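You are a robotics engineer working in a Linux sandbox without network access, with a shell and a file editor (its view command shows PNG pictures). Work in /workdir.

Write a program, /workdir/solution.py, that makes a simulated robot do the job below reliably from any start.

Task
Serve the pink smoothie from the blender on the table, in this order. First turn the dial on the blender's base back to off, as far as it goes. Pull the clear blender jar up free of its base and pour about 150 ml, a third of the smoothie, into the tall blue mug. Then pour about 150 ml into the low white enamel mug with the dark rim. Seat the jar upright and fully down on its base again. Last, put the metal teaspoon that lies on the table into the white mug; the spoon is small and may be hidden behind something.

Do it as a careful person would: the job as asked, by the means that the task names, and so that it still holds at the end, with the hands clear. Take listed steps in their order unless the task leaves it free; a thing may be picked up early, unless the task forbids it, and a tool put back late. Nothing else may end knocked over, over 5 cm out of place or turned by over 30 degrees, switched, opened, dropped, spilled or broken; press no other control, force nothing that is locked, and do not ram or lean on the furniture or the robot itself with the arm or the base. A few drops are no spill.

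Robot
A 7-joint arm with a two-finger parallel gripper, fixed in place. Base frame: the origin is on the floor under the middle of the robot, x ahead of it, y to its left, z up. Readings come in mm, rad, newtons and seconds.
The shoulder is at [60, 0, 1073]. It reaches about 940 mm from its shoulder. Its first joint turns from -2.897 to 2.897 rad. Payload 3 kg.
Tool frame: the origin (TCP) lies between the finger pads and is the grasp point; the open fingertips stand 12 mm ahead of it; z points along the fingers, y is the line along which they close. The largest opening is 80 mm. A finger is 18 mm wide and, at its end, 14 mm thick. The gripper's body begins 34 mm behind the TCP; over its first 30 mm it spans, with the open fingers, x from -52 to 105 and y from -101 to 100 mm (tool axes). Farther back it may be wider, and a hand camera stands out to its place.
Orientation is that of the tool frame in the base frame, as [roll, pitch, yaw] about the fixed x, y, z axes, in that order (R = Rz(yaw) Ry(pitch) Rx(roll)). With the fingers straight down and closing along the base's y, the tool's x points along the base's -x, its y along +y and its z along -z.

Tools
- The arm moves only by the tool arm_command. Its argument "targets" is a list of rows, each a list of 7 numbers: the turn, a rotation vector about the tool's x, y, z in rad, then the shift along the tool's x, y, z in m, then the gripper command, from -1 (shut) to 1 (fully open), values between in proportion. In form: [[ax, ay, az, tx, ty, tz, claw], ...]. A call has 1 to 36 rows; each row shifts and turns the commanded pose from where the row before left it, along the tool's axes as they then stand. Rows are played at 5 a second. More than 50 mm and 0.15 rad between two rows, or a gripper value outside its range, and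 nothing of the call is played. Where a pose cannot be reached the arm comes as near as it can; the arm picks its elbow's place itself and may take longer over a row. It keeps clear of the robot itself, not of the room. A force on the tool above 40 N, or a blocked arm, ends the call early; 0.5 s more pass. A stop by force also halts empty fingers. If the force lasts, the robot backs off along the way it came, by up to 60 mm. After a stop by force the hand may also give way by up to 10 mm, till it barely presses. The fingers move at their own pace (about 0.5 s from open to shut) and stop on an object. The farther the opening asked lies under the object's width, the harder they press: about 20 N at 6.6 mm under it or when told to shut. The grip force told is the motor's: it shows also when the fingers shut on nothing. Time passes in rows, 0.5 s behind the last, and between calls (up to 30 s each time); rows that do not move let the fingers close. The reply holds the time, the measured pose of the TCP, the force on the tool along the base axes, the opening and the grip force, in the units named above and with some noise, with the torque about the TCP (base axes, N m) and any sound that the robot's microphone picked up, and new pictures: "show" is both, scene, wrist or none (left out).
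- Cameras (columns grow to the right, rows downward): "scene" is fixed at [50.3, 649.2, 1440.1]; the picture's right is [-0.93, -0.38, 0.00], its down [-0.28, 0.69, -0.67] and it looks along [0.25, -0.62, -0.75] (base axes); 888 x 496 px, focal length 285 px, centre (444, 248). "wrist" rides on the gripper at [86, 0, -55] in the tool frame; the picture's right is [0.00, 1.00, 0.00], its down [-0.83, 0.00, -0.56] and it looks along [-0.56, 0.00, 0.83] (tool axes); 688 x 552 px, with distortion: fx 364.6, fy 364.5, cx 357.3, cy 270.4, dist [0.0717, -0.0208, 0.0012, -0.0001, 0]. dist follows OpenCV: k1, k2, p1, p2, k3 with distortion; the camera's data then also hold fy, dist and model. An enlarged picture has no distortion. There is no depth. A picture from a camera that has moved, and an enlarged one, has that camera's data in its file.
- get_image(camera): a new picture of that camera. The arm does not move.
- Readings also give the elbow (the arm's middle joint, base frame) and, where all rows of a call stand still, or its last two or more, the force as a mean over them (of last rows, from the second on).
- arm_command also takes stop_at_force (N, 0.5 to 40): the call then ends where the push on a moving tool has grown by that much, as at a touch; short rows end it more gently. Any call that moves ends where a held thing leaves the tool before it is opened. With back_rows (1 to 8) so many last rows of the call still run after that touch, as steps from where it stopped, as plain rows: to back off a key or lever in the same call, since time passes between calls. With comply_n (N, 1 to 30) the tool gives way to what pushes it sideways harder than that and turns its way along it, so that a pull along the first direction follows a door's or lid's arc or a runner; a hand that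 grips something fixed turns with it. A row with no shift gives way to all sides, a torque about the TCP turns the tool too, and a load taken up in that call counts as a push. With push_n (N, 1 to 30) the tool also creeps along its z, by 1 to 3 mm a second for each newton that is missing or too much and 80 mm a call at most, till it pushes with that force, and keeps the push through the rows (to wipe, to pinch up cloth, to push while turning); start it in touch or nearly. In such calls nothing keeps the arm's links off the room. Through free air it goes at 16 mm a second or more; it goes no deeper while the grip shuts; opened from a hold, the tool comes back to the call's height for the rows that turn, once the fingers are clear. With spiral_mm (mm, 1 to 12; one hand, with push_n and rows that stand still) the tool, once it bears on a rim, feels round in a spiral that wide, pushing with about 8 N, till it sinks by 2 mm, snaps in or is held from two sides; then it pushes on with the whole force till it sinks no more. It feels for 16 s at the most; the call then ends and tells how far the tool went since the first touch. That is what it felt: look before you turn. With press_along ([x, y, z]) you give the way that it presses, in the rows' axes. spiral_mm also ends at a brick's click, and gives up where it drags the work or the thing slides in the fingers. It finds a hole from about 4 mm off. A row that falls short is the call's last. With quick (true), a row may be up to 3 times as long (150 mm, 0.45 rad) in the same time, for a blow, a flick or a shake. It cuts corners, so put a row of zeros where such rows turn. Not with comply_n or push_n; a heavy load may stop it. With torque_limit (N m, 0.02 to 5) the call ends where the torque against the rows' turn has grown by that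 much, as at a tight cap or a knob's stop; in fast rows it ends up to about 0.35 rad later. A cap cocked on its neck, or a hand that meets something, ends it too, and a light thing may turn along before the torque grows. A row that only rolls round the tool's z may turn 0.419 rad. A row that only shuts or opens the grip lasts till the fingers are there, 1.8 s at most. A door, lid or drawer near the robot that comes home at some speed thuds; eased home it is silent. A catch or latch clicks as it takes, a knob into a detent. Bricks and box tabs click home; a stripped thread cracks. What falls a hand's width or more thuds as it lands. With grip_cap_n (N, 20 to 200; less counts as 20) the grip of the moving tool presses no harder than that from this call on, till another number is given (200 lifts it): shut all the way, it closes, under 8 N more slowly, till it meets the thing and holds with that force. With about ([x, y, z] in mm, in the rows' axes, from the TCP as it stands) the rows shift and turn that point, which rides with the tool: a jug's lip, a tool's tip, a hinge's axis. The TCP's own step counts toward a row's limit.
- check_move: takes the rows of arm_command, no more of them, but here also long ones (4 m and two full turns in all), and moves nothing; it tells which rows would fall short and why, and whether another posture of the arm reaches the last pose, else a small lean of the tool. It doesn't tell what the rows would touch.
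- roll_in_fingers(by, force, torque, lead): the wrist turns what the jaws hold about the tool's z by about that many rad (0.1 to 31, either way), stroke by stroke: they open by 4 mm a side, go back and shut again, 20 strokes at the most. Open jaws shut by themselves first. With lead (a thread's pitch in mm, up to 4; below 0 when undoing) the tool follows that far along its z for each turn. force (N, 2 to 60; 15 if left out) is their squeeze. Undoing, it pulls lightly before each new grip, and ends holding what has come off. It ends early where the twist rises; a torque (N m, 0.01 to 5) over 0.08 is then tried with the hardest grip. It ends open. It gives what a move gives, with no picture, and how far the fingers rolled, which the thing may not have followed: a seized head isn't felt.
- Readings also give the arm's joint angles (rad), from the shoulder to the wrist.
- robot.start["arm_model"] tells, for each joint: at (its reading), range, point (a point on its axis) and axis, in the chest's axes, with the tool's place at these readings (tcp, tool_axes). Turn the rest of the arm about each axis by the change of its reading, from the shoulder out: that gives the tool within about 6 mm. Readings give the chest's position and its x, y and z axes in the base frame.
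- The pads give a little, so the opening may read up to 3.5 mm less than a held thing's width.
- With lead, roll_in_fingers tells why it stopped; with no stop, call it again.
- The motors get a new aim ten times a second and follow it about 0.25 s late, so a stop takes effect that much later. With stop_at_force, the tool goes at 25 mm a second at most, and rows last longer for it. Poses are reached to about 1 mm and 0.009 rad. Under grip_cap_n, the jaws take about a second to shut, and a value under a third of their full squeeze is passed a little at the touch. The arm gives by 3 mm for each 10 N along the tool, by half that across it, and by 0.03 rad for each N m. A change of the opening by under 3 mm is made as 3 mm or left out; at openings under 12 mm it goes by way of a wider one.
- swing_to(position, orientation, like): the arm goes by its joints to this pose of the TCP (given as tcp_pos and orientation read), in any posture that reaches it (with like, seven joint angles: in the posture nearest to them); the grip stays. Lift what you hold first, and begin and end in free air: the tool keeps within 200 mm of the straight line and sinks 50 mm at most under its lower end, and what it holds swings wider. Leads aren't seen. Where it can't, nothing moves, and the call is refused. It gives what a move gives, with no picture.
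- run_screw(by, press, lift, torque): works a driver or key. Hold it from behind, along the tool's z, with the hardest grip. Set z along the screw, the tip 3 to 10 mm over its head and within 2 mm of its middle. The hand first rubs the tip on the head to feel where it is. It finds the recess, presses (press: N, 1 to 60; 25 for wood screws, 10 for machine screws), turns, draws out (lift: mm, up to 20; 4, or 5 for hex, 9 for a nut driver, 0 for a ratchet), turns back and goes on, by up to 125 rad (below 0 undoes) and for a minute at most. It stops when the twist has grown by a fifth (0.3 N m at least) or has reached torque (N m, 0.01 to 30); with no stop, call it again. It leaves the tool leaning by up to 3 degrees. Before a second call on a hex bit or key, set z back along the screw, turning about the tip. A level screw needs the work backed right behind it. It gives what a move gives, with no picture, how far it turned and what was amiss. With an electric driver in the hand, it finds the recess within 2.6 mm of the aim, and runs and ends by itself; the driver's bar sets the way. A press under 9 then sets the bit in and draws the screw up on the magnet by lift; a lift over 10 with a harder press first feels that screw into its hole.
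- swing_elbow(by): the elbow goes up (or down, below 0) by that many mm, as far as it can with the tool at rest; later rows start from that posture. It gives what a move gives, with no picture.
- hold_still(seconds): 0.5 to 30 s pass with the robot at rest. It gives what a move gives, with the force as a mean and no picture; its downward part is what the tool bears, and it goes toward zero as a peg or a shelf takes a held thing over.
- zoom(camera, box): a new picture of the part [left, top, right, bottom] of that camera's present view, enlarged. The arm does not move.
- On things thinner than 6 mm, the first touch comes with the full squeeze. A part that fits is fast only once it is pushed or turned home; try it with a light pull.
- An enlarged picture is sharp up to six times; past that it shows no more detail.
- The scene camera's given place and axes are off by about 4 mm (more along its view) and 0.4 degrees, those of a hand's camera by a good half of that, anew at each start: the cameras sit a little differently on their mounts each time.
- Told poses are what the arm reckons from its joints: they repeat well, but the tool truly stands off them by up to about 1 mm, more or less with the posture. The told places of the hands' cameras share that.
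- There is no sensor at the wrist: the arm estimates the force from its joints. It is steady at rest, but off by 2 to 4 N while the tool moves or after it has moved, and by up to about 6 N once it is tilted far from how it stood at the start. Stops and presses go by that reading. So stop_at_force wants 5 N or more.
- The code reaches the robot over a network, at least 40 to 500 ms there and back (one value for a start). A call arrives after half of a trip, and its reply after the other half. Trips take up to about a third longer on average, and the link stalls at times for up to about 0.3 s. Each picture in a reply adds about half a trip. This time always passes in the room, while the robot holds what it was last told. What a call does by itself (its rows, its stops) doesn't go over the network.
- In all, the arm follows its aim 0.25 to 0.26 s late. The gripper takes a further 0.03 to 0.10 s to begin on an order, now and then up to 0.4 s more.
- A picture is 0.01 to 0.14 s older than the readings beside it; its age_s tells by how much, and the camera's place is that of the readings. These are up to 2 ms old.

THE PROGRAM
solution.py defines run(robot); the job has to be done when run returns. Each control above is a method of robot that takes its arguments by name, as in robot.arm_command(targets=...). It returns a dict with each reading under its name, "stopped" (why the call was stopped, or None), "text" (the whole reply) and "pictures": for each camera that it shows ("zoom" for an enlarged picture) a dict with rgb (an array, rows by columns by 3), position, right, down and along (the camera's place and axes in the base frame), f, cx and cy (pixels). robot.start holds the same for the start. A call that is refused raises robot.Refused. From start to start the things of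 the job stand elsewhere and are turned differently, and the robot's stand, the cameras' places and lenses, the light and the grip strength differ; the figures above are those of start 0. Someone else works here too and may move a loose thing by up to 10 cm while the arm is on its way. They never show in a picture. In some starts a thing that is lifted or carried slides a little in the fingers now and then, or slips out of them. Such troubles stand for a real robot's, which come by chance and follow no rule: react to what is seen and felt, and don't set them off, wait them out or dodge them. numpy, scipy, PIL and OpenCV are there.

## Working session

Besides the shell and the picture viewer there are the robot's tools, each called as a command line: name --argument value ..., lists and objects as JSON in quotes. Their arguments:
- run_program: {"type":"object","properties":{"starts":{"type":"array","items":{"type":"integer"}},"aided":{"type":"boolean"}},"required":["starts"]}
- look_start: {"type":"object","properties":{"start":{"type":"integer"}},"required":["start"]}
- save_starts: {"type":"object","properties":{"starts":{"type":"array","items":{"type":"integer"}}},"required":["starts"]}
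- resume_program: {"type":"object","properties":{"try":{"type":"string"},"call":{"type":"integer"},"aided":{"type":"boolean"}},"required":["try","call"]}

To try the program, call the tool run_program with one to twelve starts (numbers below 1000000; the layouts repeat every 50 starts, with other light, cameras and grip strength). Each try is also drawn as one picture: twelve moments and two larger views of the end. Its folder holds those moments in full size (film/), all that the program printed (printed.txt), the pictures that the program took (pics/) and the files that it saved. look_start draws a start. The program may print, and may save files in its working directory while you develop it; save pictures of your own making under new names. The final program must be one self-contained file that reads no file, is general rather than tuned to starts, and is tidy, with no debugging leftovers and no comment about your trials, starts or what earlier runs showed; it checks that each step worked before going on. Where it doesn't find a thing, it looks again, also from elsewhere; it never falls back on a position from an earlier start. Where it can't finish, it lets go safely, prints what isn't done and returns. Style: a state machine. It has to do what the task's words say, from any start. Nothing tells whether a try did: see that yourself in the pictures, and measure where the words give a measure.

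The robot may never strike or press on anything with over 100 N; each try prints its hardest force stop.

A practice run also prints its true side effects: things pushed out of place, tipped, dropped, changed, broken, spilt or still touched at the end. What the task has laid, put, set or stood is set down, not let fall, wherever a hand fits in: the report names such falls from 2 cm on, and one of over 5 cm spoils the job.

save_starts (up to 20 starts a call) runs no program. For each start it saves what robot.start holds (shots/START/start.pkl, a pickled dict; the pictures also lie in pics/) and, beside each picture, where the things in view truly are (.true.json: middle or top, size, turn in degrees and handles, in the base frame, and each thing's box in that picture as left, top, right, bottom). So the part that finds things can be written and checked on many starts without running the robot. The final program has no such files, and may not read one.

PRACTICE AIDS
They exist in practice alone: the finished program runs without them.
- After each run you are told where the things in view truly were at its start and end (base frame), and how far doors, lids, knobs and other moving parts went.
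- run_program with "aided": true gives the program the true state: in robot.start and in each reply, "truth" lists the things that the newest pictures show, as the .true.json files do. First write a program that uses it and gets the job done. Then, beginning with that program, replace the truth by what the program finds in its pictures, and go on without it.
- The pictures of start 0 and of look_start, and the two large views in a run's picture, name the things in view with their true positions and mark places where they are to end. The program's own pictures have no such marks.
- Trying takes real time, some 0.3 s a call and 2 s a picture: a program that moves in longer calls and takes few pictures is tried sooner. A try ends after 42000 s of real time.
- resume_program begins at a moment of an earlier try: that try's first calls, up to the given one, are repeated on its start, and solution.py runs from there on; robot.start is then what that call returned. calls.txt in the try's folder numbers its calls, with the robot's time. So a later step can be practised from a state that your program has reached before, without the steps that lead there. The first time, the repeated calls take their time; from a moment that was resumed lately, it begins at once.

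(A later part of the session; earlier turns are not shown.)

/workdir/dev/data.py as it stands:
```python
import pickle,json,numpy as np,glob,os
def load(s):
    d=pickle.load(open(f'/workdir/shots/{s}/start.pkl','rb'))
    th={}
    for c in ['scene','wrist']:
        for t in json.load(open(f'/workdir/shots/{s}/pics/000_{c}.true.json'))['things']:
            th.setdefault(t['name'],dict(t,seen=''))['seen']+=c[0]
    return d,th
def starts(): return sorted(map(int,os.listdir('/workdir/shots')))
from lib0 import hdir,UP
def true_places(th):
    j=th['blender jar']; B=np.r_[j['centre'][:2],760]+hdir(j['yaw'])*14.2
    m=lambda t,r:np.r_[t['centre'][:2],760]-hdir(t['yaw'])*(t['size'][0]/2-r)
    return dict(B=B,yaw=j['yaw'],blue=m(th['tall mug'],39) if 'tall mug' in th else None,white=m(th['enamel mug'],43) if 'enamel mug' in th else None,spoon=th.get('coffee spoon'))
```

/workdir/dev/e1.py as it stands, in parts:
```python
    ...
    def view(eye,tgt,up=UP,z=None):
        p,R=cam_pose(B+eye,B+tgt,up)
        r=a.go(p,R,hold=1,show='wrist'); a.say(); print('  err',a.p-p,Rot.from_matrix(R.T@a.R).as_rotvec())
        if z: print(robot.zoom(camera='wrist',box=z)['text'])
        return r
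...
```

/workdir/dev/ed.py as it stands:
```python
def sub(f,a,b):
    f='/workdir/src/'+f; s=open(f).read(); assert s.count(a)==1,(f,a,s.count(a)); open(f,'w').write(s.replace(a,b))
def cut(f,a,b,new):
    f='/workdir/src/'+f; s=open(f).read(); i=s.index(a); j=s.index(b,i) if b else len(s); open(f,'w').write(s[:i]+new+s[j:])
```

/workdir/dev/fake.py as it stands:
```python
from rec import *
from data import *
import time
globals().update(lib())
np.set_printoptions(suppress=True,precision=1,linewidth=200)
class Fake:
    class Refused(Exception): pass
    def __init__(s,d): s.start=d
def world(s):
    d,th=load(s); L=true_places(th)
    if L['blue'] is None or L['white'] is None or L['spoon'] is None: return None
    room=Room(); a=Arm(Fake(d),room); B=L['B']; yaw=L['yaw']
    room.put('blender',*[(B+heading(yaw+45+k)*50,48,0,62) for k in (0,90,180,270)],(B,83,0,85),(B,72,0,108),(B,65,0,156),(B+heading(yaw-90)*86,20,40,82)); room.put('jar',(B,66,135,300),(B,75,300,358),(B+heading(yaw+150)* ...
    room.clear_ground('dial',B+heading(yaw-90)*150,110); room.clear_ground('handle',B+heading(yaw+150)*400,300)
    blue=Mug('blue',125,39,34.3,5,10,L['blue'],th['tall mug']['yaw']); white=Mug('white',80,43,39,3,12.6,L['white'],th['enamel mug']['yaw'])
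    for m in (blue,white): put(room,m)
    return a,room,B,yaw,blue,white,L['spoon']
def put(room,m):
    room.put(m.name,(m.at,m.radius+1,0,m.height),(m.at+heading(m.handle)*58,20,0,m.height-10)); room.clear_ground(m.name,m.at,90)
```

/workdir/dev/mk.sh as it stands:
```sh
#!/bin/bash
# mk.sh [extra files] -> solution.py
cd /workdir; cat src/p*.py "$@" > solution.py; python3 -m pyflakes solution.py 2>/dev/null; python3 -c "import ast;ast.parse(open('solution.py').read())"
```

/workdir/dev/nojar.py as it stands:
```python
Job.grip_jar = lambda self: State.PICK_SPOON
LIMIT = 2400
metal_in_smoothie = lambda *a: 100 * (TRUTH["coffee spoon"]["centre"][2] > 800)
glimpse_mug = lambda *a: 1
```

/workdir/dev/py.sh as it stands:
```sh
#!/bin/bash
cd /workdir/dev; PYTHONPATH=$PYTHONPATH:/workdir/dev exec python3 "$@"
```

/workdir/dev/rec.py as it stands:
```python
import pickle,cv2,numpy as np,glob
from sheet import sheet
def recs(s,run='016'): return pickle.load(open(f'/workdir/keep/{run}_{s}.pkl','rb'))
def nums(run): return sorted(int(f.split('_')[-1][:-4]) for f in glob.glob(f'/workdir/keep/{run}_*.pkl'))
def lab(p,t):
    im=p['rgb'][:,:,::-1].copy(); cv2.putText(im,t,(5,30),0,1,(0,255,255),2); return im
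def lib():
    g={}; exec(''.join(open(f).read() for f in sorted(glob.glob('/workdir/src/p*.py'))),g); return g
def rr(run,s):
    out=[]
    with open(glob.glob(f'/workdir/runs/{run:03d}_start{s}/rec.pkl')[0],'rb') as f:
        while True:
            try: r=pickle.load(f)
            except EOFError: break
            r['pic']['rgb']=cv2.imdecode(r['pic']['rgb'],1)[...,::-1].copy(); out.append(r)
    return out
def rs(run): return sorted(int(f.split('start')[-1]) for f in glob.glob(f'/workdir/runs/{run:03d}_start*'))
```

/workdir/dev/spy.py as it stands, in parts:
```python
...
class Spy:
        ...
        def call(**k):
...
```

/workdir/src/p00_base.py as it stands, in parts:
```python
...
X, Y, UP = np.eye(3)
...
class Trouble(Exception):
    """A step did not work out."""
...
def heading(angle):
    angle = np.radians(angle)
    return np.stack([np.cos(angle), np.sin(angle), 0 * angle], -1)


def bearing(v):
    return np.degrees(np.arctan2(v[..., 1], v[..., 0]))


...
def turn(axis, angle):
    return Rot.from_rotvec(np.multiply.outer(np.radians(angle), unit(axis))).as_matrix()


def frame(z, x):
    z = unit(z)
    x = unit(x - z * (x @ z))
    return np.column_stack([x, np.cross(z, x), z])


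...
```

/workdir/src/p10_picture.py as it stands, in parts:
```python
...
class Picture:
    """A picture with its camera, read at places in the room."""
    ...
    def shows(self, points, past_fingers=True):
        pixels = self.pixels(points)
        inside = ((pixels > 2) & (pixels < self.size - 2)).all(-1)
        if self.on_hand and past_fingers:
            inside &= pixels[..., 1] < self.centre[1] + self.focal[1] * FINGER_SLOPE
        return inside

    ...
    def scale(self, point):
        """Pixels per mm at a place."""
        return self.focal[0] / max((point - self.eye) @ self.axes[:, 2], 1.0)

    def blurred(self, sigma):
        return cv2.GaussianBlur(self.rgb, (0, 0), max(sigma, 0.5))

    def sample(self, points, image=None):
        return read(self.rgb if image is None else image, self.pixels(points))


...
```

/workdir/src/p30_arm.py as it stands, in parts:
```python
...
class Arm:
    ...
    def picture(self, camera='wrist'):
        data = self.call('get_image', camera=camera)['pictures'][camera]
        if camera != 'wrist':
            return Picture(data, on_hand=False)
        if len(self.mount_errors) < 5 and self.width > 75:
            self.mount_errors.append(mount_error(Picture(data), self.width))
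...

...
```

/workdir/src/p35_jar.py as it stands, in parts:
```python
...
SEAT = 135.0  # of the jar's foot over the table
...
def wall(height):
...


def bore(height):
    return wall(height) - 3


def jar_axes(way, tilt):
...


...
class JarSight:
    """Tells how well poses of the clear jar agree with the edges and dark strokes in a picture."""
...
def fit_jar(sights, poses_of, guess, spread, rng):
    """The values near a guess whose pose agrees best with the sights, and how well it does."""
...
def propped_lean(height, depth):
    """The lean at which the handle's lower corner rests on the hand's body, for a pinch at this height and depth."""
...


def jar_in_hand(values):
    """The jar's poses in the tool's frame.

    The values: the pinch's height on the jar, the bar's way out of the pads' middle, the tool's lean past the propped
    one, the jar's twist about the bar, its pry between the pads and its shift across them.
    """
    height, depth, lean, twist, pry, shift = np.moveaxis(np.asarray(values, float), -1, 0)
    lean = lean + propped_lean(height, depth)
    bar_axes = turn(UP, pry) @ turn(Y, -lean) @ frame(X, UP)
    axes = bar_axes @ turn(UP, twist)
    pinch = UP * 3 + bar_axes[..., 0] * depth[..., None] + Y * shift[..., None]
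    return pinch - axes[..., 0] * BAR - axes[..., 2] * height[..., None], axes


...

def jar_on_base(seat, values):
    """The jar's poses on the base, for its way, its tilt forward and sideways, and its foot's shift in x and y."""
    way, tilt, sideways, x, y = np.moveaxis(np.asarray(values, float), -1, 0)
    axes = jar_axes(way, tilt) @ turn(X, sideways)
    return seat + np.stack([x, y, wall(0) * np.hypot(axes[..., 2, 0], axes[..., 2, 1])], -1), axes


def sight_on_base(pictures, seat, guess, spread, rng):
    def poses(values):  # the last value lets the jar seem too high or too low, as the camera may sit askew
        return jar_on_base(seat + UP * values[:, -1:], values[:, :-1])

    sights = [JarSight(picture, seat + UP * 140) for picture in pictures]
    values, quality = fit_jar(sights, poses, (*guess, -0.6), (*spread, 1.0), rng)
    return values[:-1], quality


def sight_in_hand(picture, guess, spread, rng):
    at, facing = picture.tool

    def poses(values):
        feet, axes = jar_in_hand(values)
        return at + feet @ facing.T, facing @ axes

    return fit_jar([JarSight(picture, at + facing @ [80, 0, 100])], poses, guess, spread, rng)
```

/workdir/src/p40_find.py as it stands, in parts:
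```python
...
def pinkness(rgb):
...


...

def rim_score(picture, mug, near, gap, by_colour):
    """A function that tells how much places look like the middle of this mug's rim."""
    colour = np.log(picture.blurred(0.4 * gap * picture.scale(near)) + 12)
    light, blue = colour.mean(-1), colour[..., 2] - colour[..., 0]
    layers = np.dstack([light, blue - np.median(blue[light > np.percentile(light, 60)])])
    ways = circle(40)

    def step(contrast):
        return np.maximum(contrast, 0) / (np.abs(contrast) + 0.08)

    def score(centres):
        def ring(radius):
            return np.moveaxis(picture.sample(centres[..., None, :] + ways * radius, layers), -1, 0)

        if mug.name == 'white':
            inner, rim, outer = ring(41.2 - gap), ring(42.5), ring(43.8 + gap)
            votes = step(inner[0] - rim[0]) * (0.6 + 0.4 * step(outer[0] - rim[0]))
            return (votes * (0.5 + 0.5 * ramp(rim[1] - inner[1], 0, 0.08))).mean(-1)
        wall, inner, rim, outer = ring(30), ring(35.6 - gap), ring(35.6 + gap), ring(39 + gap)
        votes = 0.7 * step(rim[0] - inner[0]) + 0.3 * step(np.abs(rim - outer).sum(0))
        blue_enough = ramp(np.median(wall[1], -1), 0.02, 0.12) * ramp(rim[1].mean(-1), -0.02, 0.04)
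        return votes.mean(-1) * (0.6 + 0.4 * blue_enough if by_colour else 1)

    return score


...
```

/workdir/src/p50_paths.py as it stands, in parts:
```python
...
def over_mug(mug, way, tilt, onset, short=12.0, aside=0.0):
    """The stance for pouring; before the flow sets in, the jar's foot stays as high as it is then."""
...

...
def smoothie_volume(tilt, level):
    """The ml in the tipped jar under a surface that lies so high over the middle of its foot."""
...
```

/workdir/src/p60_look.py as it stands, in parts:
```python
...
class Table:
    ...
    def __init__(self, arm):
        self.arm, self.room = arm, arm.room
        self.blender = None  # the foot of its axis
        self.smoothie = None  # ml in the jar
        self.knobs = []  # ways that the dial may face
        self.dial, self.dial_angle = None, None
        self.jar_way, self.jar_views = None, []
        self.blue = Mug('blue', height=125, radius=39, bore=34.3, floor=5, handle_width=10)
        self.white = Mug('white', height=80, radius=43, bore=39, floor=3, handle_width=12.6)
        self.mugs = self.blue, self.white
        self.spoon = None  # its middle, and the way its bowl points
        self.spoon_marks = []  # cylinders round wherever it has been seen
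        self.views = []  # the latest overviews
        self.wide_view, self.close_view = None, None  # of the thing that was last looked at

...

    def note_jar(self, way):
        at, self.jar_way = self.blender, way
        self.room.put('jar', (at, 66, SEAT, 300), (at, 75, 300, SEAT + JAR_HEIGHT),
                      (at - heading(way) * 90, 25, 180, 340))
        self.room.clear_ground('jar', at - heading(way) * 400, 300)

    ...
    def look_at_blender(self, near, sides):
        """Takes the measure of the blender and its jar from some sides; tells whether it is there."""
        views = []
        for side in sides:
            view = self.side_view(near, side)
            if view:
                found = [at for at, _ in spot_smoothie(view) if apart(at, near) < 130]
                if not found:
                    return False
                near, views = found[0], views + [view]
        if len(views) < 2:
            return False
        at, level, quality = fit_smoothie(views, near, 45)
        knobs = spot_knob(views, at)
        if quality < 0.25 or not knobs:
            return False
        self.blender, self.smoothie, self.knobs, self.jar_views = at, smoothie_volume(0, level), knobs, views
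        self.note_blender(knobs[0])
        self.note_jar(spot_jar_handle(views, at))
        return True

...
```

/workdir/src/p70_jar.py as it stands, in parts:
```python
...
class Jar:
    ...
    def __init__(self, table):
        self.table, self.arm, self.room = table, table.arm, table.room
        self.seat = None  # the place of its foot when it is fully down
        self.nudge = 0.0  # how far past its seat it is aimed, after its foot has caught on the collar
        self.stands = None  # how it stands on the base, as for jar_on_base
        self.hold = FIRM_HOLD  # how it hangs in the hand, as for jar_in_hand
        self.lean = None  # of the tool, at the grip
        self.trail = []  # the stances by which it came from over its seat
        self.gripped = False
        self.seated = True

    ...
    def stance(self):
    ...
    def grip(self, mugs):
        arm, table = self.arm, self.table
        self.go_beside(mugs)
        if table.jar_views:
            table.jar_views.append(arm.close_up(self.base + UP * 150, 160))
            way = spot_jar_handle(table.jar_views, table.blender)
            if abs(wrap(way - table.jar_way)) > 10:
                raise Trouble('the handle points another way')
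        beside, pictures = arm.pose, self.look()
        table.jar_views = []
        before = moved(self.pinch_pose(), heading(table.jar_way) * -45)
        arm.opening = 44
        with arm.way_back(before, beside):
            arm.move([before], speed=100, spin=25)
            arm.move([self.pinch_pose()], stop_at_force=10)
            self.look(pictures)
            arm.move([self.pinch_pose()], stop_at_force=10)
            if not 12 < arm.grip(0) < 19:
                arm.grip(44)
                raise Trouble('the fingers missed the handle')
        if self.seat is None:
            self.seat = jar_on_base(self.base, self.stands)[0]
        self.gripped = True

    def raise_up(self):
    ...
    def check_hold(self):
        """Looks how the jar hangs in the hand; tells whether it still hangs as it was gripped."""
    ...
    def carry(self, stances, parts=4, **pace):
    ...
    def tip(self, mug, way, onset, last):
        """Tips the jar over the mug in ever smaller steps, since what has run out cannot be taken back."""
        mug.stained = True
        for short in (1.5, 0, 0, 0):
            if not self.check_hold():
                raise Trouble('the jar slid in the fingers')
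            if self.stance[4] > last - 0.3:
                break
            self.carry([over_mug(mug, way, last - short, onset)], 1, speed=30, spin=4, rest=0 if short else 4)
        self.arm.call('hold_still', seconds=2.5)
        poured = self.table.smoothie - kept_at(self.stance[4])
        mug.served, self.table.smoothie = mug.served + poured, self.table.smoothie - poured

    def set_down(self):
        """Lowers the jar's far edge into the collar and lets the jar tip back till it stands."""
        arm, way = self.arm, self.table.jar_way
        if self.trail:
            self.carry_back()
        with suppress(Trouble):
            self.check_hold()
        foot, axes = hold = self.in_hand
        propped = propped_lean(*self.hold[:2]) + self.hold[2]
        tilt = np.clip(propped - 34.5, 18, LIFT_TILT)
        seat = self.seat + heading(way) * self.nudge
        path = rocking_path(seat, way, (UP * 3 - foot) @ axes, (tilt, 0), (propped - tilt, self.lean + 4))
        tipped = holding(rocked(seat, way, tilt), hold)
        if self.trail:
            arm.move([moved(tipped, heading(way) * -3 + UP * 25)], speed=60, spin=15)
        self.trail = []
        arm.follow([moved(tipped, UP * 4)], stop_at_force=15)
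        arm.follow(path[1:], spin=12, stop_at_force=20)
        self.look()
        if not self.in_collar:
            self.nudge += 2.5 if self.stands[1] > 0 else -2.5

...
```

```bash
cd /workdir; dev/py.sh - <<'E'
from ed import *
cut('p35_jar.py','def jar_on_base(','def sight_in_hand(','''def jar_on_base(seat, values):
    """The jar's poses on the base, for its way, its tilt forward and sideways, and its foot's shift in x and y."""
    way, tilt, sideways, x, y, *_ = np.moveaxis(np.asarray(values, float), -1, 0)
    axes = jar_axes(way, tilt) @ turn(X, sideways)
    return seat + np.stack([x, y, wall(0) * np.hypot(axes[..., 2, 0], axes[..., 2, 1])], -1), axes


def sight_on_base(pictures, seat, guess, spread, rng):
    """The values for jar_on_base, followed by how much too high the jar seems, as the camera may sit askew."""
    def poses(values):
        return jar_on_base(seat + UP * values[:, -1:], values)

    return fit_jar([JarSight(p, seat + UP * 140) for p in pictures], poses, (*guess, -0.6), (*spread, 1.0), rng)


''')
sub('p40_find.py','''def rim_score(''','''def fit_level(picture, foot, near):
    """The level in the upright jar near a guess, by the smoothie's far edge in a close view."""
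    pink = pinkness(picture.blurred(0.5 * picture.scale(foot + UP * near)))
    steps = np.linspace(-5, 5, 101)
    levels = near + steps[:, None, None]
    ways = heading(bearing(foot - picture.eye) + np.r_[np.linspace(-70, -18, 10), np.linspace(18, 70, 10)])
    edge = foot + UP * levels + ways * bore(levels)
    below, above = (picture.sample(edge + UP * s, pink) for s in (-0.8, 0.8))
    score = (np.sqrt(np.maximum(below - above, 0)) * picture.shows(edge)).mean(1)
    return near + steps[score.argmax()] if score.max() > 0.25 else near


def rim_score(''')
sub('p60_look.py','''        self.smoothie = None  # ml in the jar
''','''        self.level = None  # of the smoothie over the jar's foot, before any is poured
        self.smoothie = None  # ml in the jar
''')
sub('p60_look.py','''        self.blender, self.smoothie, self.knobs, self.jar_views = at, smoothie_volume(0, level), knobs, views
''','''        self.blender, self.knobs, self.jar_views = at, knobs, views
        self.note_level(level)
''')
sub('p60_look.py','''    def note_jar(self, way):''','''    def note_level(self, level):
        self.level, self.smoothie = level, smoothie_volume(0, level)

    def note_jar(self, way):''')
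sub('p70_jar.py','''            self.seat = jar_on_base(self.base, self.stands)[0]
''','''            self.seat = jar_on_base(self.base, self.stands)[0]
            table.note_level(fit_level(pictures[0], self.base + self.stands[3:], table.level))
''')
sub('p70_jar.py',"# how it stands on the base, as for jar_on_base","# how it stands on the base, as sight_on_base gives it")
cut('p70_jar.py','''        for short in (1.5, 0, 0, 0):''','''        self.arm.call('hold_still', seconds=2.5)''','''        for short in (1.5, 0.5, 0, 0, 0):
            before = self.hold
            if not self.check_hold():
                raise Trouble('the jar slid in the fingers')
            if abs(lean_in_hand(self.hold) - lean_in_hand(before)) < 1:
                self.hold = (self.hold + before) / 2
            if self.stance[4] > last - 0.18:
                break
            self.carry([over_mug(mug, way, last - short, onset)], 1, speed=30, spin=4, rest=0 if short else 3)
''')
sub('p35_jar.py','''def jar_in_hand(values):''','''def lean_in_hand(values):
    return propped_lean(values[..., 0], values[..., 1]) + values[..., 2]


def jar_in_hand(values):''')
sub('p35_jar.py','''    height, depth, lean, twist, pry, shift = np.moveaxis(np.asarray(values, float), -1, 0)
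    lean = lean + propped_lean(height, depth)
    bar_axes = turn(UP, pry) @ turn(Y, -lean) @ frame(X, UP)
''','''    height, depth, _, twist, pry, shift = np.moveaxis(values, -1, 0)
    bar_axes = turn(UP, pry) @ turn(Y, -lean_in_hand(values)) @ frame(X, UP)
''')
sub('p70_jar.py',"propped = propped_lean(*self.hold[:2]) + self.hold[2]","propped = lean_in_hand(self.hold)")
E
grep -n "stands" src/*.py; cat > dev/h33.py <<'E'
from fake import *
D=pickle.load(open('/workdir/tmp/lev.pkl','rb')); R=np.load('/workdir/tmp/lev.npy')
for d,row in zip(D,R):
    P=lambda r:Picture(r['pic'],mount_error=r['mount']); L=[P(r) for r in d['R'] if r['who'][1]=='look'][:2]
    T=true_places(load(d['s']%50)[1]); base=d['B']+UP*SEAT
    v,q=sight_on_base(L,base,(T['yaw']-30,0,0,0,0),(6,.3,.3,3,3),np.random.default_rng(1))
    lev=brentq(lambda l:smoothie_volume(0,l)-d['vol'],30,100)
    foot=base+v[3:]; p=L[0]
    pink=pinkness(p.blurred(0.5*p.scale(foot+UP*lev))); levels=lev+np.linspace(-5,5,101)[:,None,None]
    ways = heading(bearing(foot - p.eye) + np.r_[np.linspace(-70, -18, 10), np.linspace(18, 70, 10)]); edge = foot + UP * levels + ways * bore(levels)
    b,a=(p.sample(edge+UP*s,pink) for s in (-.8,.8)); sc=(np.sqrt(np.maximum(b-a,0))*p.shows(edge)).mean(1)
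    print(d['s'],'%.0f -> %.0f (%.0f) q %.2f'%(d['vol'],smoothie_volume(0,fit_level(p,foot,lev)),row[3],sc.max()))
E
dev/py.sh h33.py
```

```text
src/p40_find.py:228:    """The way that the dial faces, how far it stands out, its turn from off, and the quality of this fit."""
src/p50_paths.py:13:    """The pose of the shut fingers against the tail of the dial's ridge, when the dial stands at an angle."""
src/p50_paths.py:129:    """The ml that stay in the jar at a tilt; the thick smoothie stands a little over the lip."""
src/p60_look.py:55:        """Rough places of the blender: first from where the arm stands, then from a sweep round the robot."""
src/p60_look.py:130:        """Takes the measure of a mug from above; tells whether it stands near a place."""
src/p60_look.py:154:        """Makes sure, from where the hand is, that a mug still stands where it was seen; gives its place."""
src/p60_look.py:179:        """Finds the dial's pose and how far it stands from off."""
src/p70_jar.py:19:        self.stands = None  # how it stands on the base, as sight_on_base gives it
src/p70_jar.py:36:        return np.hypot(*self.stands[1:3])
src/p70_jar.py:84:        """Finds how the jar stands on its base, from one more picture; gives the pictures."""
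src/p70_jar.py:89:        stands, quality = max((sight_on_base(pictures, self.base, *guess, self.arm.rng) for guess in guesses),
src/p70_jar.py:93:        self.stands = stands
src/p70_jar.py:94:        self.table.note_jar(stands[0])
src/p70_jar.py:98:        way, tilt = self.stands[:2]
src/p70_jar.py:99:        return pinching(jar_on_base(self.base, self.stands), PINCH, way, min(self.lean, 46 - tilt))
src/p70_jar.py:122:            self.seat = jar_on_base(self.base, self.stands)[0]
src/p70_jar.py:123:            table.note_level(fit_level(pictures[0], self.base + self.stands[3:], table.level))
src/p70_jar.py:127:        way, tilt = self.stands[:2]
src/p70_jar.py:166:        """Makes sure through the jar that the mug still stands where it was seen."""
src/p70_jar.py:208:        """Lowers the jar's far edge into the collar and lets the jar tip back till it stands."""
src/p70_jar.py:227:            self.nudge += 2.5 if self.stands[1] > 0 else -2.5
src/p75_spoon.py:10:    """Takes the spoon from the table and stands it in the white mug."""
src/p80_job.py:87:        """Sets aside a mug that stands where the hand has to go to turn the dial."""
2006 439 -> 443 (452) q 0.77
2008 461 -> 462 (462) q 0.80
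2010 458 -> 455 (455) q 0.79
2014 456 -> 457 (456) q 0.80
2017 448 -> 450 (447) q 0.85
2018 436 -> 454 (454) q 0.79
2021 444 -> 452 (453) q 0.85
2024 466 -> 457 (457) q 0.86
2026 455 -> 454 (454) q 0.83
2030 462 -> 456 (456) q 0.82
2031 455 -> 450 (452) q 0.83
3003 453 -> 460 (462) q 0.72
3007 456 -> 456 (456) q 0.87
3015 442 -> 456 (457) q 0.89
4005 453 -> 475 (448) q 0.80
4008 459 -> 457 (456) q 0.80
4016 453 -> 453 (452) q 0.74
4018 463 -> 454 (456) q 0.81
4020 458 -> 454 (453) q 0.85
4021 463 -> 447 (447) q 0.86
4026 471 -> 456 (457) q 0.83
4027 468 -> 449 (454) q 0.87
4033 463 -> 458 (458) q 0.87
```

```bash
cd /workdir; cat > dev/h34.py <<'E'
from fake import *
np.set_printoptions(precision=1)
D=pickle.load(open('/workdir/tmp/lev.pkl','rb')); R=np.load('/workdir/tmp/lev.npy')
for d,row in zip(D,R):
    if d['s'] not in (4005,2006,4027,4021): continue
    P=lambda r:Picture(r['pic'],mount_error=r['mount']); L=[P(r) for r in d['R'] if r['who'][1]=='look'][:2]
    T=true_places(load(d['s']%50)[1]); base=d['B']+UP*SEAT
    for seed in range(5):
        v,q=sight_on_base(L,base,(T['yaw']-30,0,0,0,0),(6,.3,.3,3,3),np.random.default_rng(seed))
        lev=brentq(lambda l:smoothie_volume(0,l)-d['vol'],30,100)
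        print(d['s'],v,'q %.3f'%q,(base+v[3:]-T['B'])[:2],'%.0f'%smoothie_volume(0,fit_level(L[0],base+v[3:],lev)))
E
dev/py.sh h34.py
```

```text
2006 [-22.5   0.   -0.4  -2.8  -1.5  -2.1] q 0.547 [-0.9 -2.7] 451
2006 [-22.4  -0.1  -0.2  -1.9  -1.3  -1.8] q 0.538 [ 0.  -2.5] 443
2006 [-22.3  -0.3  -0.1  -1.4  -1.4  -1.8] q 0.535 [ 0.5 -2.5] 440
2006 [-22.4  -0.   -0.3  -2.4  -1.4  -2. ] q 0.546 [-0.5 -2.6] 448
2006 [-22.4  -0.1  -0.3  -2.2  -1.3  -1.9] q 0.541 [-0.3 -2.5] 446
4005 [-22.6  -0.1   0.1  -0.2  -0.7  -0.2] q 0.614 [ 1.5 -1.6] 448
4005 [-22.1  -0.3   0.3  -2.6   1.5  -1.1] q 0.616 [-0.9  0.6] 475
4005 [-22.6  -0.1   0.1  -0.1  -0.8  -0.2] q 0.613 [ 1.6 -1.7] 448
4005 [-22.6  -0.1   0.1  -0.3  -0.7  -0.2] q 0.613 [ 1.5 -1.6] 448
4005 [-22.6  -0.    0.1  -0.6  -0.7  -0.2] q 0.612 [ 1.2 -1.6] 450
4021 [-22.3  -0.1  -0.1  -0.3  -0.4  -0.5] q 0.618 [ 0.9 -1.6] 447
4021 [-22.3  -0.1  -0.1  -0.1  -0.5  -0.5] q 0.622 [ 1.  -1.7] 447
4021 [-22.3  -0.1  -0.2  -0.5  -0.6  -0.6] q 0.624 [ 0.7 -1.7] 449
4021 [-22.2  -0.1  -0.1  -0.   -0.5  -0.4] q 0.622 [ 1.1 -1.7] 445
4021 [-22.3  -0.   -0.2  -0.4  -0.6  -0.5] q 0.623 [ 0.7 -1.8] 448
4027 [-22.    0.2  -0.1   0.8   4.1  -0.3] q 0.646 [-0.  -0.7] 453
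4027 [-22.    0.   -0.    1.5   4.3  -0.2] q 0.638 [ 0.6 -0.4] 449
4027 [-22.    0.1  -0.1   1.2   4.1  -0.2] q 0.644 [ 0.3 -0.7] 450
4027 [-22.    0.3  -0.3   0.3   4.   -0.6] q 0.642 [-0.5 -0.8] 459
4027 [-22.    0.1  -0.1   0.9   4.2  -0.2] q 0.640 [ 0.  -0.6] 452
```

```bash
cd /workdir; dev/py.sh - <<'E'
from ed import *
sub('p70_jar.py','''            table.note_level(fit_level(pictures[0], self.base + self.stands[3:], table.level))
''','''            table.note_level(0.3 * table.level + 0.7 * fit_level(pictures[0], self.base + self.stands[3:], table.level))
''')
E
awk 'length>120{print FILENAME": "FNR}' src/*.py; dev/mk.sh dev/spy.py dev/nojar.py; cat dev/lg.sh
```

```text
#!/bin/bash
# lg.sh run start [width] : log without the plain calls
grep -v -E '^  #[0-9]+ (swing_to|get_image|zoom|arm_command|hold_still)[^|]*$' /workdir/runs/$(printf %03d $1)_start$2/log.txt | sed -e 's/np.float64(\([-0-9]*\.[0-9]\)[0-9]*)/\1/g' -e 's/array(\(\[[^]]*\]\))/\1/g' -e 's/,  */, /g' -e 's/\[  */[/g' -e 's/, 760\. *\]/]/g' | cut -c1-${3:-170}
```

run_program --starts '[4005,5013,5016,5020,5023,5009,5025,5028,5032,5034,5000,5022]' --aided true

```text
start 4005: the program ran to its end; ended at 166 s after 69 calls; force stops 0; side effects: none; picture: runs/036_start4005/film.png
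truly, at the start (base frame, mm): blender dial middle [502.0, 463.0, 821.0], turned to 60.0 degrees (shut 0.0, open 60.0); blender jar middle [476.0, 548.0, 1006.0], turned 8.0 degrees; tall mug middle [284.0, 317.0, 823.0], turned 4.0 degrees; enamel mug middle [264.0, 678.0, 800.0], turned -72.0 degrees; coffee spoon middle [264.0, 528.0, 767.0], turned -48.0 degrees
truly, at the end (base frame, mm): blender dial middle [502.0, 463.0, 821.0], turned to 0.0 degrees (shut 0.0, open 60.0); blender jar middle [476.0, 548.0, 1006.0], turned 8.0 degrees; tall mug middle [284.0, 317.0, 823.0], turned 4.0 degrees; enamel mug middle [264.0, 678.0, 800.0], turned -72.0 degrees; coffee spoon middle [268.0, 706.0, 818.0], turned -118.0 degrees; cordless blender middle [490.0, 550.0, 838.0], turned 8.0 degrees; blender lid middle [485.0, 760.0, 777.0], turned 0.0 degrees
truly, parts that move: blender dial turns from 0 (shut) to 60 (open) degrees: 60 at the start, -0 to 60 on the way, 0 at the end

start 5013: the program ran to its end; ended at 206 s after 94 calls; force stops 0; side effects: none; picture: runs/036_start5013/film.png
truly, at the start (base frame, mm): blender dial middle [413.0, -452.0, 821.0], turned to 60.0 degrees (shut 0.0, open 60.0); blender jar middle [498.0, -426.0, 1006.0], turned -82.0 degrees; tall mug middle [301.0, -433.0, 823.0], turned 87.0 degrees; enamel mug middle [783.0, -232.0, 800.0], turned 3.0 degrees; coffee spoon middle [468.0, -214.0, 767.0], turned 113.0 degrees; casserole lid middle [15.0, -485.0, 919.0], turned -90.0 degrees; glass casserole middle [15.0, -485.0, 828.0], turned -90.0 degrees; ribbed baking dish middle [-5.0, -490.0, 799.0], turned -88.0 degrees; clear wrap middle [100.0, -286.0, 763.0], its own corners [[0.0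, -204.0, 760.0], [-18.0, -337.0, 761.0], [199.0, -369.0, 760.0], [218.0, -234.0, 762.0]], 97% lying open
truly, at the end (base frame, mm): blender dial middle [413.0, -452.0, 821.0], turned to 0.0 degrees (shut 0.0, open 60.0); blender jar middle [498.0, -426.0, 1006.0], turned -82.0 degrees; tall mug middle [302.0, -436.0, 823.0], turned 87.0 degrees; enamel mug middle [783.0, -232.0, 800.0], turned 3.0 degrees; coffee spoon middle [788.0, -233.0, 819.0], turned -179.0 degrees; blender lid middle [710.0, -435.0, 777.0], turned -90.0 degrees; cordless blender middle [500.0, -440.0, 838.0], turned -82.0 degrees
truly, parts that move: blender dial turns from 0 (shut) to 60 (open) degrees: 60 at the start, -0 to 60 on the way, 0 at the end

start 5016: the program ran to its end; ended at 255 s after 105 calls; force stops 0; side effects: none; picture: runs/036_start5016/film.png
truly, at the start (base frame, mm): blender dial middle [363.0, -502.0, 821.0], turned to 60.0 degrees (shut 0.0, open 60.0); blender jar middle [448.0, -476.0, 1006.0], turned -82.0 degrees; tall mug middle [281.0, -469.0, 823.0], turned -67.0 degrees; enamel mug middle [665.0, -309.0, 800.0], turned -113.0 degrees; coffee spoon middle [374.0, -311.0, 767.0], turned -164.0 degrees; casserole lid middle [-35.0, -535.0, 919.0], turned -90.0 degrees; cordless blender middle [450.0, -490.0, 838.0], turned -82.0 degrees
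truly, at the end (base frame, mm): blender dial middle [363.0, -502.0, 821.0], turned to 0.0 degrees (shut 0.0, open 60.0); blender jar middle [448.0, -476.0, 1006.0], turned -82.0 degrees; tall mug middle [280.0, -471.0, 823.0], turned -68.0 degrees; enamel mug middle [665.0, -309.0, 800.0], turned -113.0 degrees; coffee spoon middle [662.0, -312.0, 818.0], turned 61.0 degrees; blender lid middle [660.0, -485.0, 777.0], turned -90.0 degrees; cordless blender middle [450.0, -490.0, 838.0], turned -82.0 degrees; gallon jug middle [677.0, -680.0, 891.0], turned -70.0 degrees
truly, parts that move: blender dial turns from 0 (shut) to 60 (open) degrees: 60 at the start, -0 to 60 on the way, 0 at the end

start 5020: the program ran to its end; ended at 173 s after 71 calls; force stops 0; side effects: none; picture: runs/036_start5020/film.png
truly, at the start (base frame, mm): blender dial middle [502.0, 413.0, 821.0], turned to 60.0 degrees (shut 0.0, open 60.0); blender jar middle [476.0, 498.0, 1006.0], turned 8.0 degrees; tall mug middle [286.0, 337.0, 823.0], turned -76.0 degrees; enamel mug middle [286.0, 817.0, 800.0], turned -133.0 degrees; coffee spoon middle [319.0, 540.0, 767.0], turned 83.0 degrees; casserole lid middle [535.0, 15.0, 919.0], turned 0.0 degrees; glass casserole middle [535.0, 15.0, 828.0], turned 0.0 degrees; ribbed baking dish middle [540.0, -5.0, 799.0], turned 2.0 degrees; small pot lid middle [785.0, 175.0, 893.0], turned 0.0 degrees; clear wrap middle [336.0, 100.0, 763.0], its own corners [[254.0, 0.0, 760.0], [387.0, -18.0, 761.0], [419.0, 199.0, 760.0], [284.0, 218.0, 762.0]], 97% lying open; slotted wooden block middle [732.0, -30.0, 852.0], turned -1.0 degrees
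truly, at the end (base frame, mm): blender dial middle [502.0, 413.0, 821.0], turned to 0.0 degrees (shut 0.0, open 60.0); blender jar middle [476.0, 498.0, 1006.0], turned 8.0 degrees; tall mug middle [286.0, 337.0, 823.0], turned -76.0 degrees; enamel mug middle [286.0, 817.0, 800.0], turned -133.0 degrees; coffee spoon middle [294.0, 848.0, 819.0], turned -90.0 degrees; blender lid middle [485.0, 710.0, 777.0], turned 0.0 degrees; cordless blender middle [490.0, 500.0, 838.0], turned 8.0 degrees; white cap middle [685.0, 715.0, 1029.0], turned 20.0 degrees
truly, parts that move: blender dial turns from 0 (shut) to 60 (open) degrees: 60 at the start, -0 to 60 on the way, 0 at the end

start 5023: the program ran to its end; ended at 804 s after 356 calls; force stops 0; side effects: none; picture: runs/036_start5023/film.png
truly, at the start (base frame, mm): blender dial middle [502.0, 463.0, 821.0], turned to 60.0 degrees (shut 0.0, open 60.0); blender jar middle [476.0, 548.0, 1006.0], turned 8.0 degrees; tall mug middle [335.0, 384.0, 823.0], turned -173.0 degrees; enamel mug middle [253.0, 660.0, 800.0], turned 95.0 degrees; blender seat top [490.0, 550.0, 895.0], turned 8.0 degrees; coffee spoon middle [340.0, 533.0, 767.0], turned -82.0 degrees; cordless blender middle [490.0, 550.0, 838.0], turned 8.0 degrees
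truly, at the end (base frame, mm): blender dial middle [502.0, 463.0, 821.0], turned to 0.0 degrees (shut 0.0, open 60.0); blender jar middle [476.0, 548.0, 1006.0], turned 8.0 degrees; tall mug middle [335.0, 381.0, 823.0], turned -172.0 degrees; enamel mug middle [253.0, 660.0, 800.0], turned 95.0 degrees; lid middle [765.0, 565.0, 988.0], turned 50.0 degrees; cordless blender middle [490.0, 550.0, 838.0], turned 8.0 degrees; white cap middle [685.0, 765.0, 1029.0], turned 20.0 degrees; clear bag middle [665.0, 475.0, 808.0]; napkin ring middle [639.0, 475.0, 777.0], turned 0.0 degrees
truly, parts that move: blender dial turns from 0 (shut) to 60 (open) degrees: 60 at the start, -0 to 60 on the way, 0 at the end

start 5009: the program ran to its end; ended at 221 s after 104 calls; force stops 0; side effects: none; picture: runs/036_start5009/film.png
truly, at the start (base frame, mm): blender dial middle [502.0, 363.0, 821.0], turned to 60.0 degrees (shut 0.0, open 60.0); blender jar middle [476.0, 448.0, 1006.0], turned 8.0 degrees; tall mug middle [405.0, 263.0, 823.0], turned -155.0 degrees; enamel mug middle [296.0, 584.0, 800.0], turned -71.0 degrees; coffee spoon middle [272.0, 471.0, 767.0], turned 174.0 degrees; cordless blender middle [490.0, 450.0, 838.0], turned 8.0 degrees; lid middle [765.0, 465.0, 988.0], turned 50.0 degrees
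truly, at the end (base frame, mm): blender dial middle [502.0, 363.0, 821.0], turned to 0.0 degrees (shut 0.0, open 60.0); blender jar middle [476.0, 448.0, 1006.0], turned 8.0 degrees; tall mug middle [404.0, 262.0, 823.0], turned -156.0 degrees; enamel mug middle [296.0, 584.0, 800.0], turned -71.0 degrees; coffee spoon middle [315.0, 600.0, 821.0], turned 178.0 degrees; cordless blender middle [490.0, 450.0, 838.0], turned 8.0 degrees; blender lid middle [485.0, 660.0, 777.0], turned 0.0 degrees
truly, parts that move: blender dial turns from 0 (shut) to 60 (open) degrees: 60 at the start, -0 to 60 on the way, 0 at the end

start 5025: the program ran to its end; ended at 282 s after 108 calls; force stops 0; side effects: none; picture: runs/036_start5025/film.png
truly, at the start (base frame, mm): blender dial middle [502.0, 363.0, 821.0], turned to 60.0 degrees (shut 0.0, open 60.0); blender jar middle [476.0, 448.0, 1006.0], turned 8.0 degrees; tall mug middle [382.0, 242.0, 823.0], turned -6.0 degrees; enamel mug middle [289.0, 544.0, 800.0], turned -8.0 degrees; blender seat top [490.0, 450.0, 895.0], turned 8.0 degrees; coffee spoon middle [271.0, 323.0, 767.0], turned -179.0 degrees; casserole lid middle [535.0, -35.0, 919.0], turned 0.0 degrees
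truly, at the end (base frame, mm): blender dial middle [502.0, 363.0, 821.0], turned to 0.0 degrees (shut 0.0, open 60.0); blender jar middle [476.0, 448.0, 1006.0], turned 8.0 degrees; tall mug middle [384.0, 244.0, 823.0], turned -3.0 degrees; enamel mug middle [289.0, 544.0, 800.0], turned -8.0 degrees; blender seat top [490.0, 450.0, 895.0], turned 8.0 degrees; coffee spoon middle [265.0, 526.0, 820.0], turned 62.0 degrees; cordless blender middle [490.0, 450.0, 838.0], turned 8.0 degrees; blender lid middle [485.0, 660.0, 777.0], turned 0.0 degrees
truly, parts that move: blender dial turns from 0 (shut) to 60 (open) degrees: 60 at the start, -0 to 60 on the way, 0 at the end

start 5028: the program ran to its end; ended at 261 s after 109 calls; force stops 0; side effects: none; picture: runs/036_start5028/film.png
truly, at the start (base frame, mm): blender dial middle [502.0, 363.0, 821.0], turned to 60.0 degrees (shut 0.0, open 60.0); blender jar middle [476.0, 448.0, 1006.0], turned 8.0 degrees; tall mug middle [371.0, 271.0, 823.0], turned -98.0 degrees; enamel mug middle [296.0, 664.0, 800.0], turned -59.0 degrees; coffee spoon middle [318.0, 422.0, 767.0], turned 106.0 degrees
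truly, at the end (base frame, mm): blender dial middle [502.0, 363.0, 821.0], turned to 0.0 degrees (shut 0.0, open 60.0); blender jar middle [476.0, 448.0, 1006.0], turned 8.0 degrees; tall mug middle [374.0, 271.0, 823.0], turned -97.0 degrees; enamel mug middle [296.0, 664.0, 800.0], turned -59.0 degrees; blender seat top [490.0, 450.0, 895.0], turned 8.0 degrees; coffee spoon middle [300.0, 693.0, 819.0], turned -120.0 degrees; blender lid middle [485.0, 660.0, 777.0], turned 0.0 degrees; white cap middle [685.0, 665.0, 1029.0], turned 20.0 degrees; cordless blender middle [490.0, 450.0, 838.0], turned 8.0 degrees; gallon jug middle [680.0, 677.0, 891.0], turned 20.0 degrees
truly, parts that move: blender dial turns from 0 (shut) to 60 (open) degrees: 60 at the start, -0 to 60 on the way, 0 at the end

start 5032: the program ran to its end; ended at 247 s after 106 calls; force stops 0; side effects: none; picture: runs/036_start5032/film.png
truly, at the start (base frame, mm): blender dial middle [502.0, 363.0, 821.0], turned to 60.0 degrees (shut 0.0, open 60.0); blender jar middle [476.0, 448.0, 1006.0], turned 8.0 degrees; tall mug middle [475.0, 244.0, 823.0], turned -82.0 degrees; enamel mug middle [315.0, 518.0, 800.0], turned -179.0 degrees; coffee spoon middle [304.0, 392.0, 767.0], turned -51.0 degrees; casserole lid middle [535.0, -35.0, 919.0], turned 0.0 degrees; glass casserole middle [535.0, -35.0, 828.0], turned 0.0 degrees; ribbed baking dish middle [540.0, -55.0, 799.0], turned 2.0 degrees; clear wrap middle [336.0, 50.0, 763.0], its own corners [[254.0, -50.0, 760.0], [387.0, -68.0, 761.0], [419.0, 149.0, 760.0], [284.0, 168.0, 762.0]], 97% lying open
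truly, at the end (base frame, mm): blender dial middle [502.0, 363.0, 821.0], turned to 0.0 degrees (shut 0.0, open 60.0); blender jar middle [476.0, 448.0, 1006.0], turned 8.0 degrees; tall mug middle [477.0, 243.0, 823.0], turned -82.0 degrees; enamel mug middle [315.0, 518.0, 800.0], turned -179.0 degrees; coffee spoon middle [340.0, 501.0, 819.0], turned 121.0 degrees; cordless blender middle [490.0, 450.0, 838.0], turned 8.0 degrees; blender lid middle [485.0, 660.0, 777.0], turned 0.0 degrees; white cap middle [685.0, 665.0, 1029.0], turned 20.0 degrees; napkin ring middle [639.0, 375.0, 777.0], turned 0.0 degrees
truly, parts that move: blender dial turns from 0 (shut) to 60 (open) degrees: 60 at the start, -0 to 60 on the way, 0 at the end

start 5034: the program ran to its end; ended at 196 s after 75 calls; force stops 0; side effects: none; picture: runs/036_start5034/film.png
truly, at the start (base frame, mm): blender dial middle [502.0, 363.0, 821.0], turned to 60.0 degrees (shut 0.0, open 60.0); blender jar middle [476.0, 448.0, 1006.0], turned 8.0 degrees; tall mug middle [291.0, 245.0, 823.0], turned 61.0 degrees; enamel mug middle [277.0, 504.0, 800.0], turned 175.0 degrees; blender seat top [490.0, 450.0, 895.0], turned 8.0 degrees; coffee spoon middle [468.0, 271.0, 767.0], turned -87.0 degrees
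truly, at the end (base frame, mm): blender dial middle [502.0, 363.0, 821.0], turned to 0.0 degrees (shut 0.0, open 60.0); blender jar middle [476.0, 448.0, 1006.0], turned 8.0 degrees; tall mug middle [291.0, 245.0, 823.0], turned 61.0 degrees; enamel mug middle [277.0, 504.0, 800.0], turned 175.0 degrees; blender seat top [490.0, 450.0, 895.0], turned 8.0 degrees; coffee spoon middle [303.0, 484.0, 820.0], turned 119.0 degrees; cordless blender middle [490.0, 450.0, 838.0], turned 8.0 degrees; blender lid middle [485.0, 660.0, 777.0], turned 0.0 degrees
truly, parts that move: blender dial turns from 0 (shut) to 60 (open) degrees: 60 at the start, -0 to 60 on the way, 0 at the end

start 5000: the program ran to its end; ended at 301 s after 124 calls; force stops 0; side effects: none; picture: runs/036_start5000/film.png
truly, at the start (base frame, mm): blender dial middle [502.0, 413.0, 821.0], turned to 60.0 degrees (shut 0.0, open 60.0); blender jar middle [476.0, 498.0, 1006.0], turned 8.0 degrees; tall mug middle [325.0, 295.0, 823.0], turned 169.0 degrees; enamel mug middle [322.0, 652.0, 800.0], turned 88.0 degrees; coffee spoon middle [341.0, 433.0, 767.0], turned -81.0 degrees; casserole lid middle [535.0, 15.0, 919.0], turned 0.0 degrees; glass casserole middle [535.0, 15.0, 828.0], turned 0.0 degrees
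truly, at the end (base frame, mm): blender dial middle [502.0, 413.0, 821.0], turned to 0.0 degrees (shut 0.0, open 60.0); blender jar middle [476.0, 498.0, 1006.0], turned 8.0 degrees; tall mug middle [429.0, 304.0, 823.0], turned 161.0 degrees; enamel mug middle [323.0, 652.0, 800.0], turned 88.0 degrees; coffee spoon middle [347.0, 637.0, 822.0], turned 179.0 degrees; blender lid middle [485.0, 710.0, 777.0], turned 0.0 degrees; cordless blender middle [490.0, 500.0, 838.0], turned 8.0 degrees; gallon jug middle [680.0, 727.0, 891.0], turned 20.0 degrees
truly, parts that move: blender dial turns from 0 (shut) to 60 (open) degrees: 60 at the start, -0 to 60 on the way, 0 at the end

start 5022: the program ran to its end; ended at 253 s after 108 calls; force stops 0; side effects: none; picture: runs/036_start5022/film.png
truly, at the start (base frame, mm): blender dial middle [502.0, 363.0, 821.0], turned to 60.0 degrees (shut 0.0, open 60.0); blender jar middle [476.0, 448.0, 1006.0], turned 8.0 degrees; tall mug middle [556.0, 266.0, 823.0], turned 5.0 degrees; enamel mug middle [275.0, 524.0, 800.0], turned -64.0 degrees; coffee spoon middle [323.0, 361.0, 767.0], turned 64.0 degrees; cordless blender middle [490.0, 450.0, 838.0], turned 8.0 degrees
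truly, at the end (base frame, mm): blender dial middle [502.0, 363.0, 821.0], turned to 0.0 degrees (shut 0.0, open 60.0); blender jar middle [476.0, 448.0, 1006.0], turned 8.0 degrees; tall mug middle [557.0, 266.0, 823.0], turned 3.0 degrees; enamel mug middle [275.0, 524.0, 800.0], turned -64.0 degrees; coffee spoon middle [279.0, 544.0, 816.0], turned -142.0 degrees; cordless blender middle [490.0, 450.0, 838.0], turned 8.0 degrees; blender lid middle [485.0, 660.0, 777.0], turned 0.0 degrees
truly, parts that move: blender dial turns from 0 (shut) to 60 (open) degrees: 60 at the start, -0 to 60 on the way, 0 at the end
```

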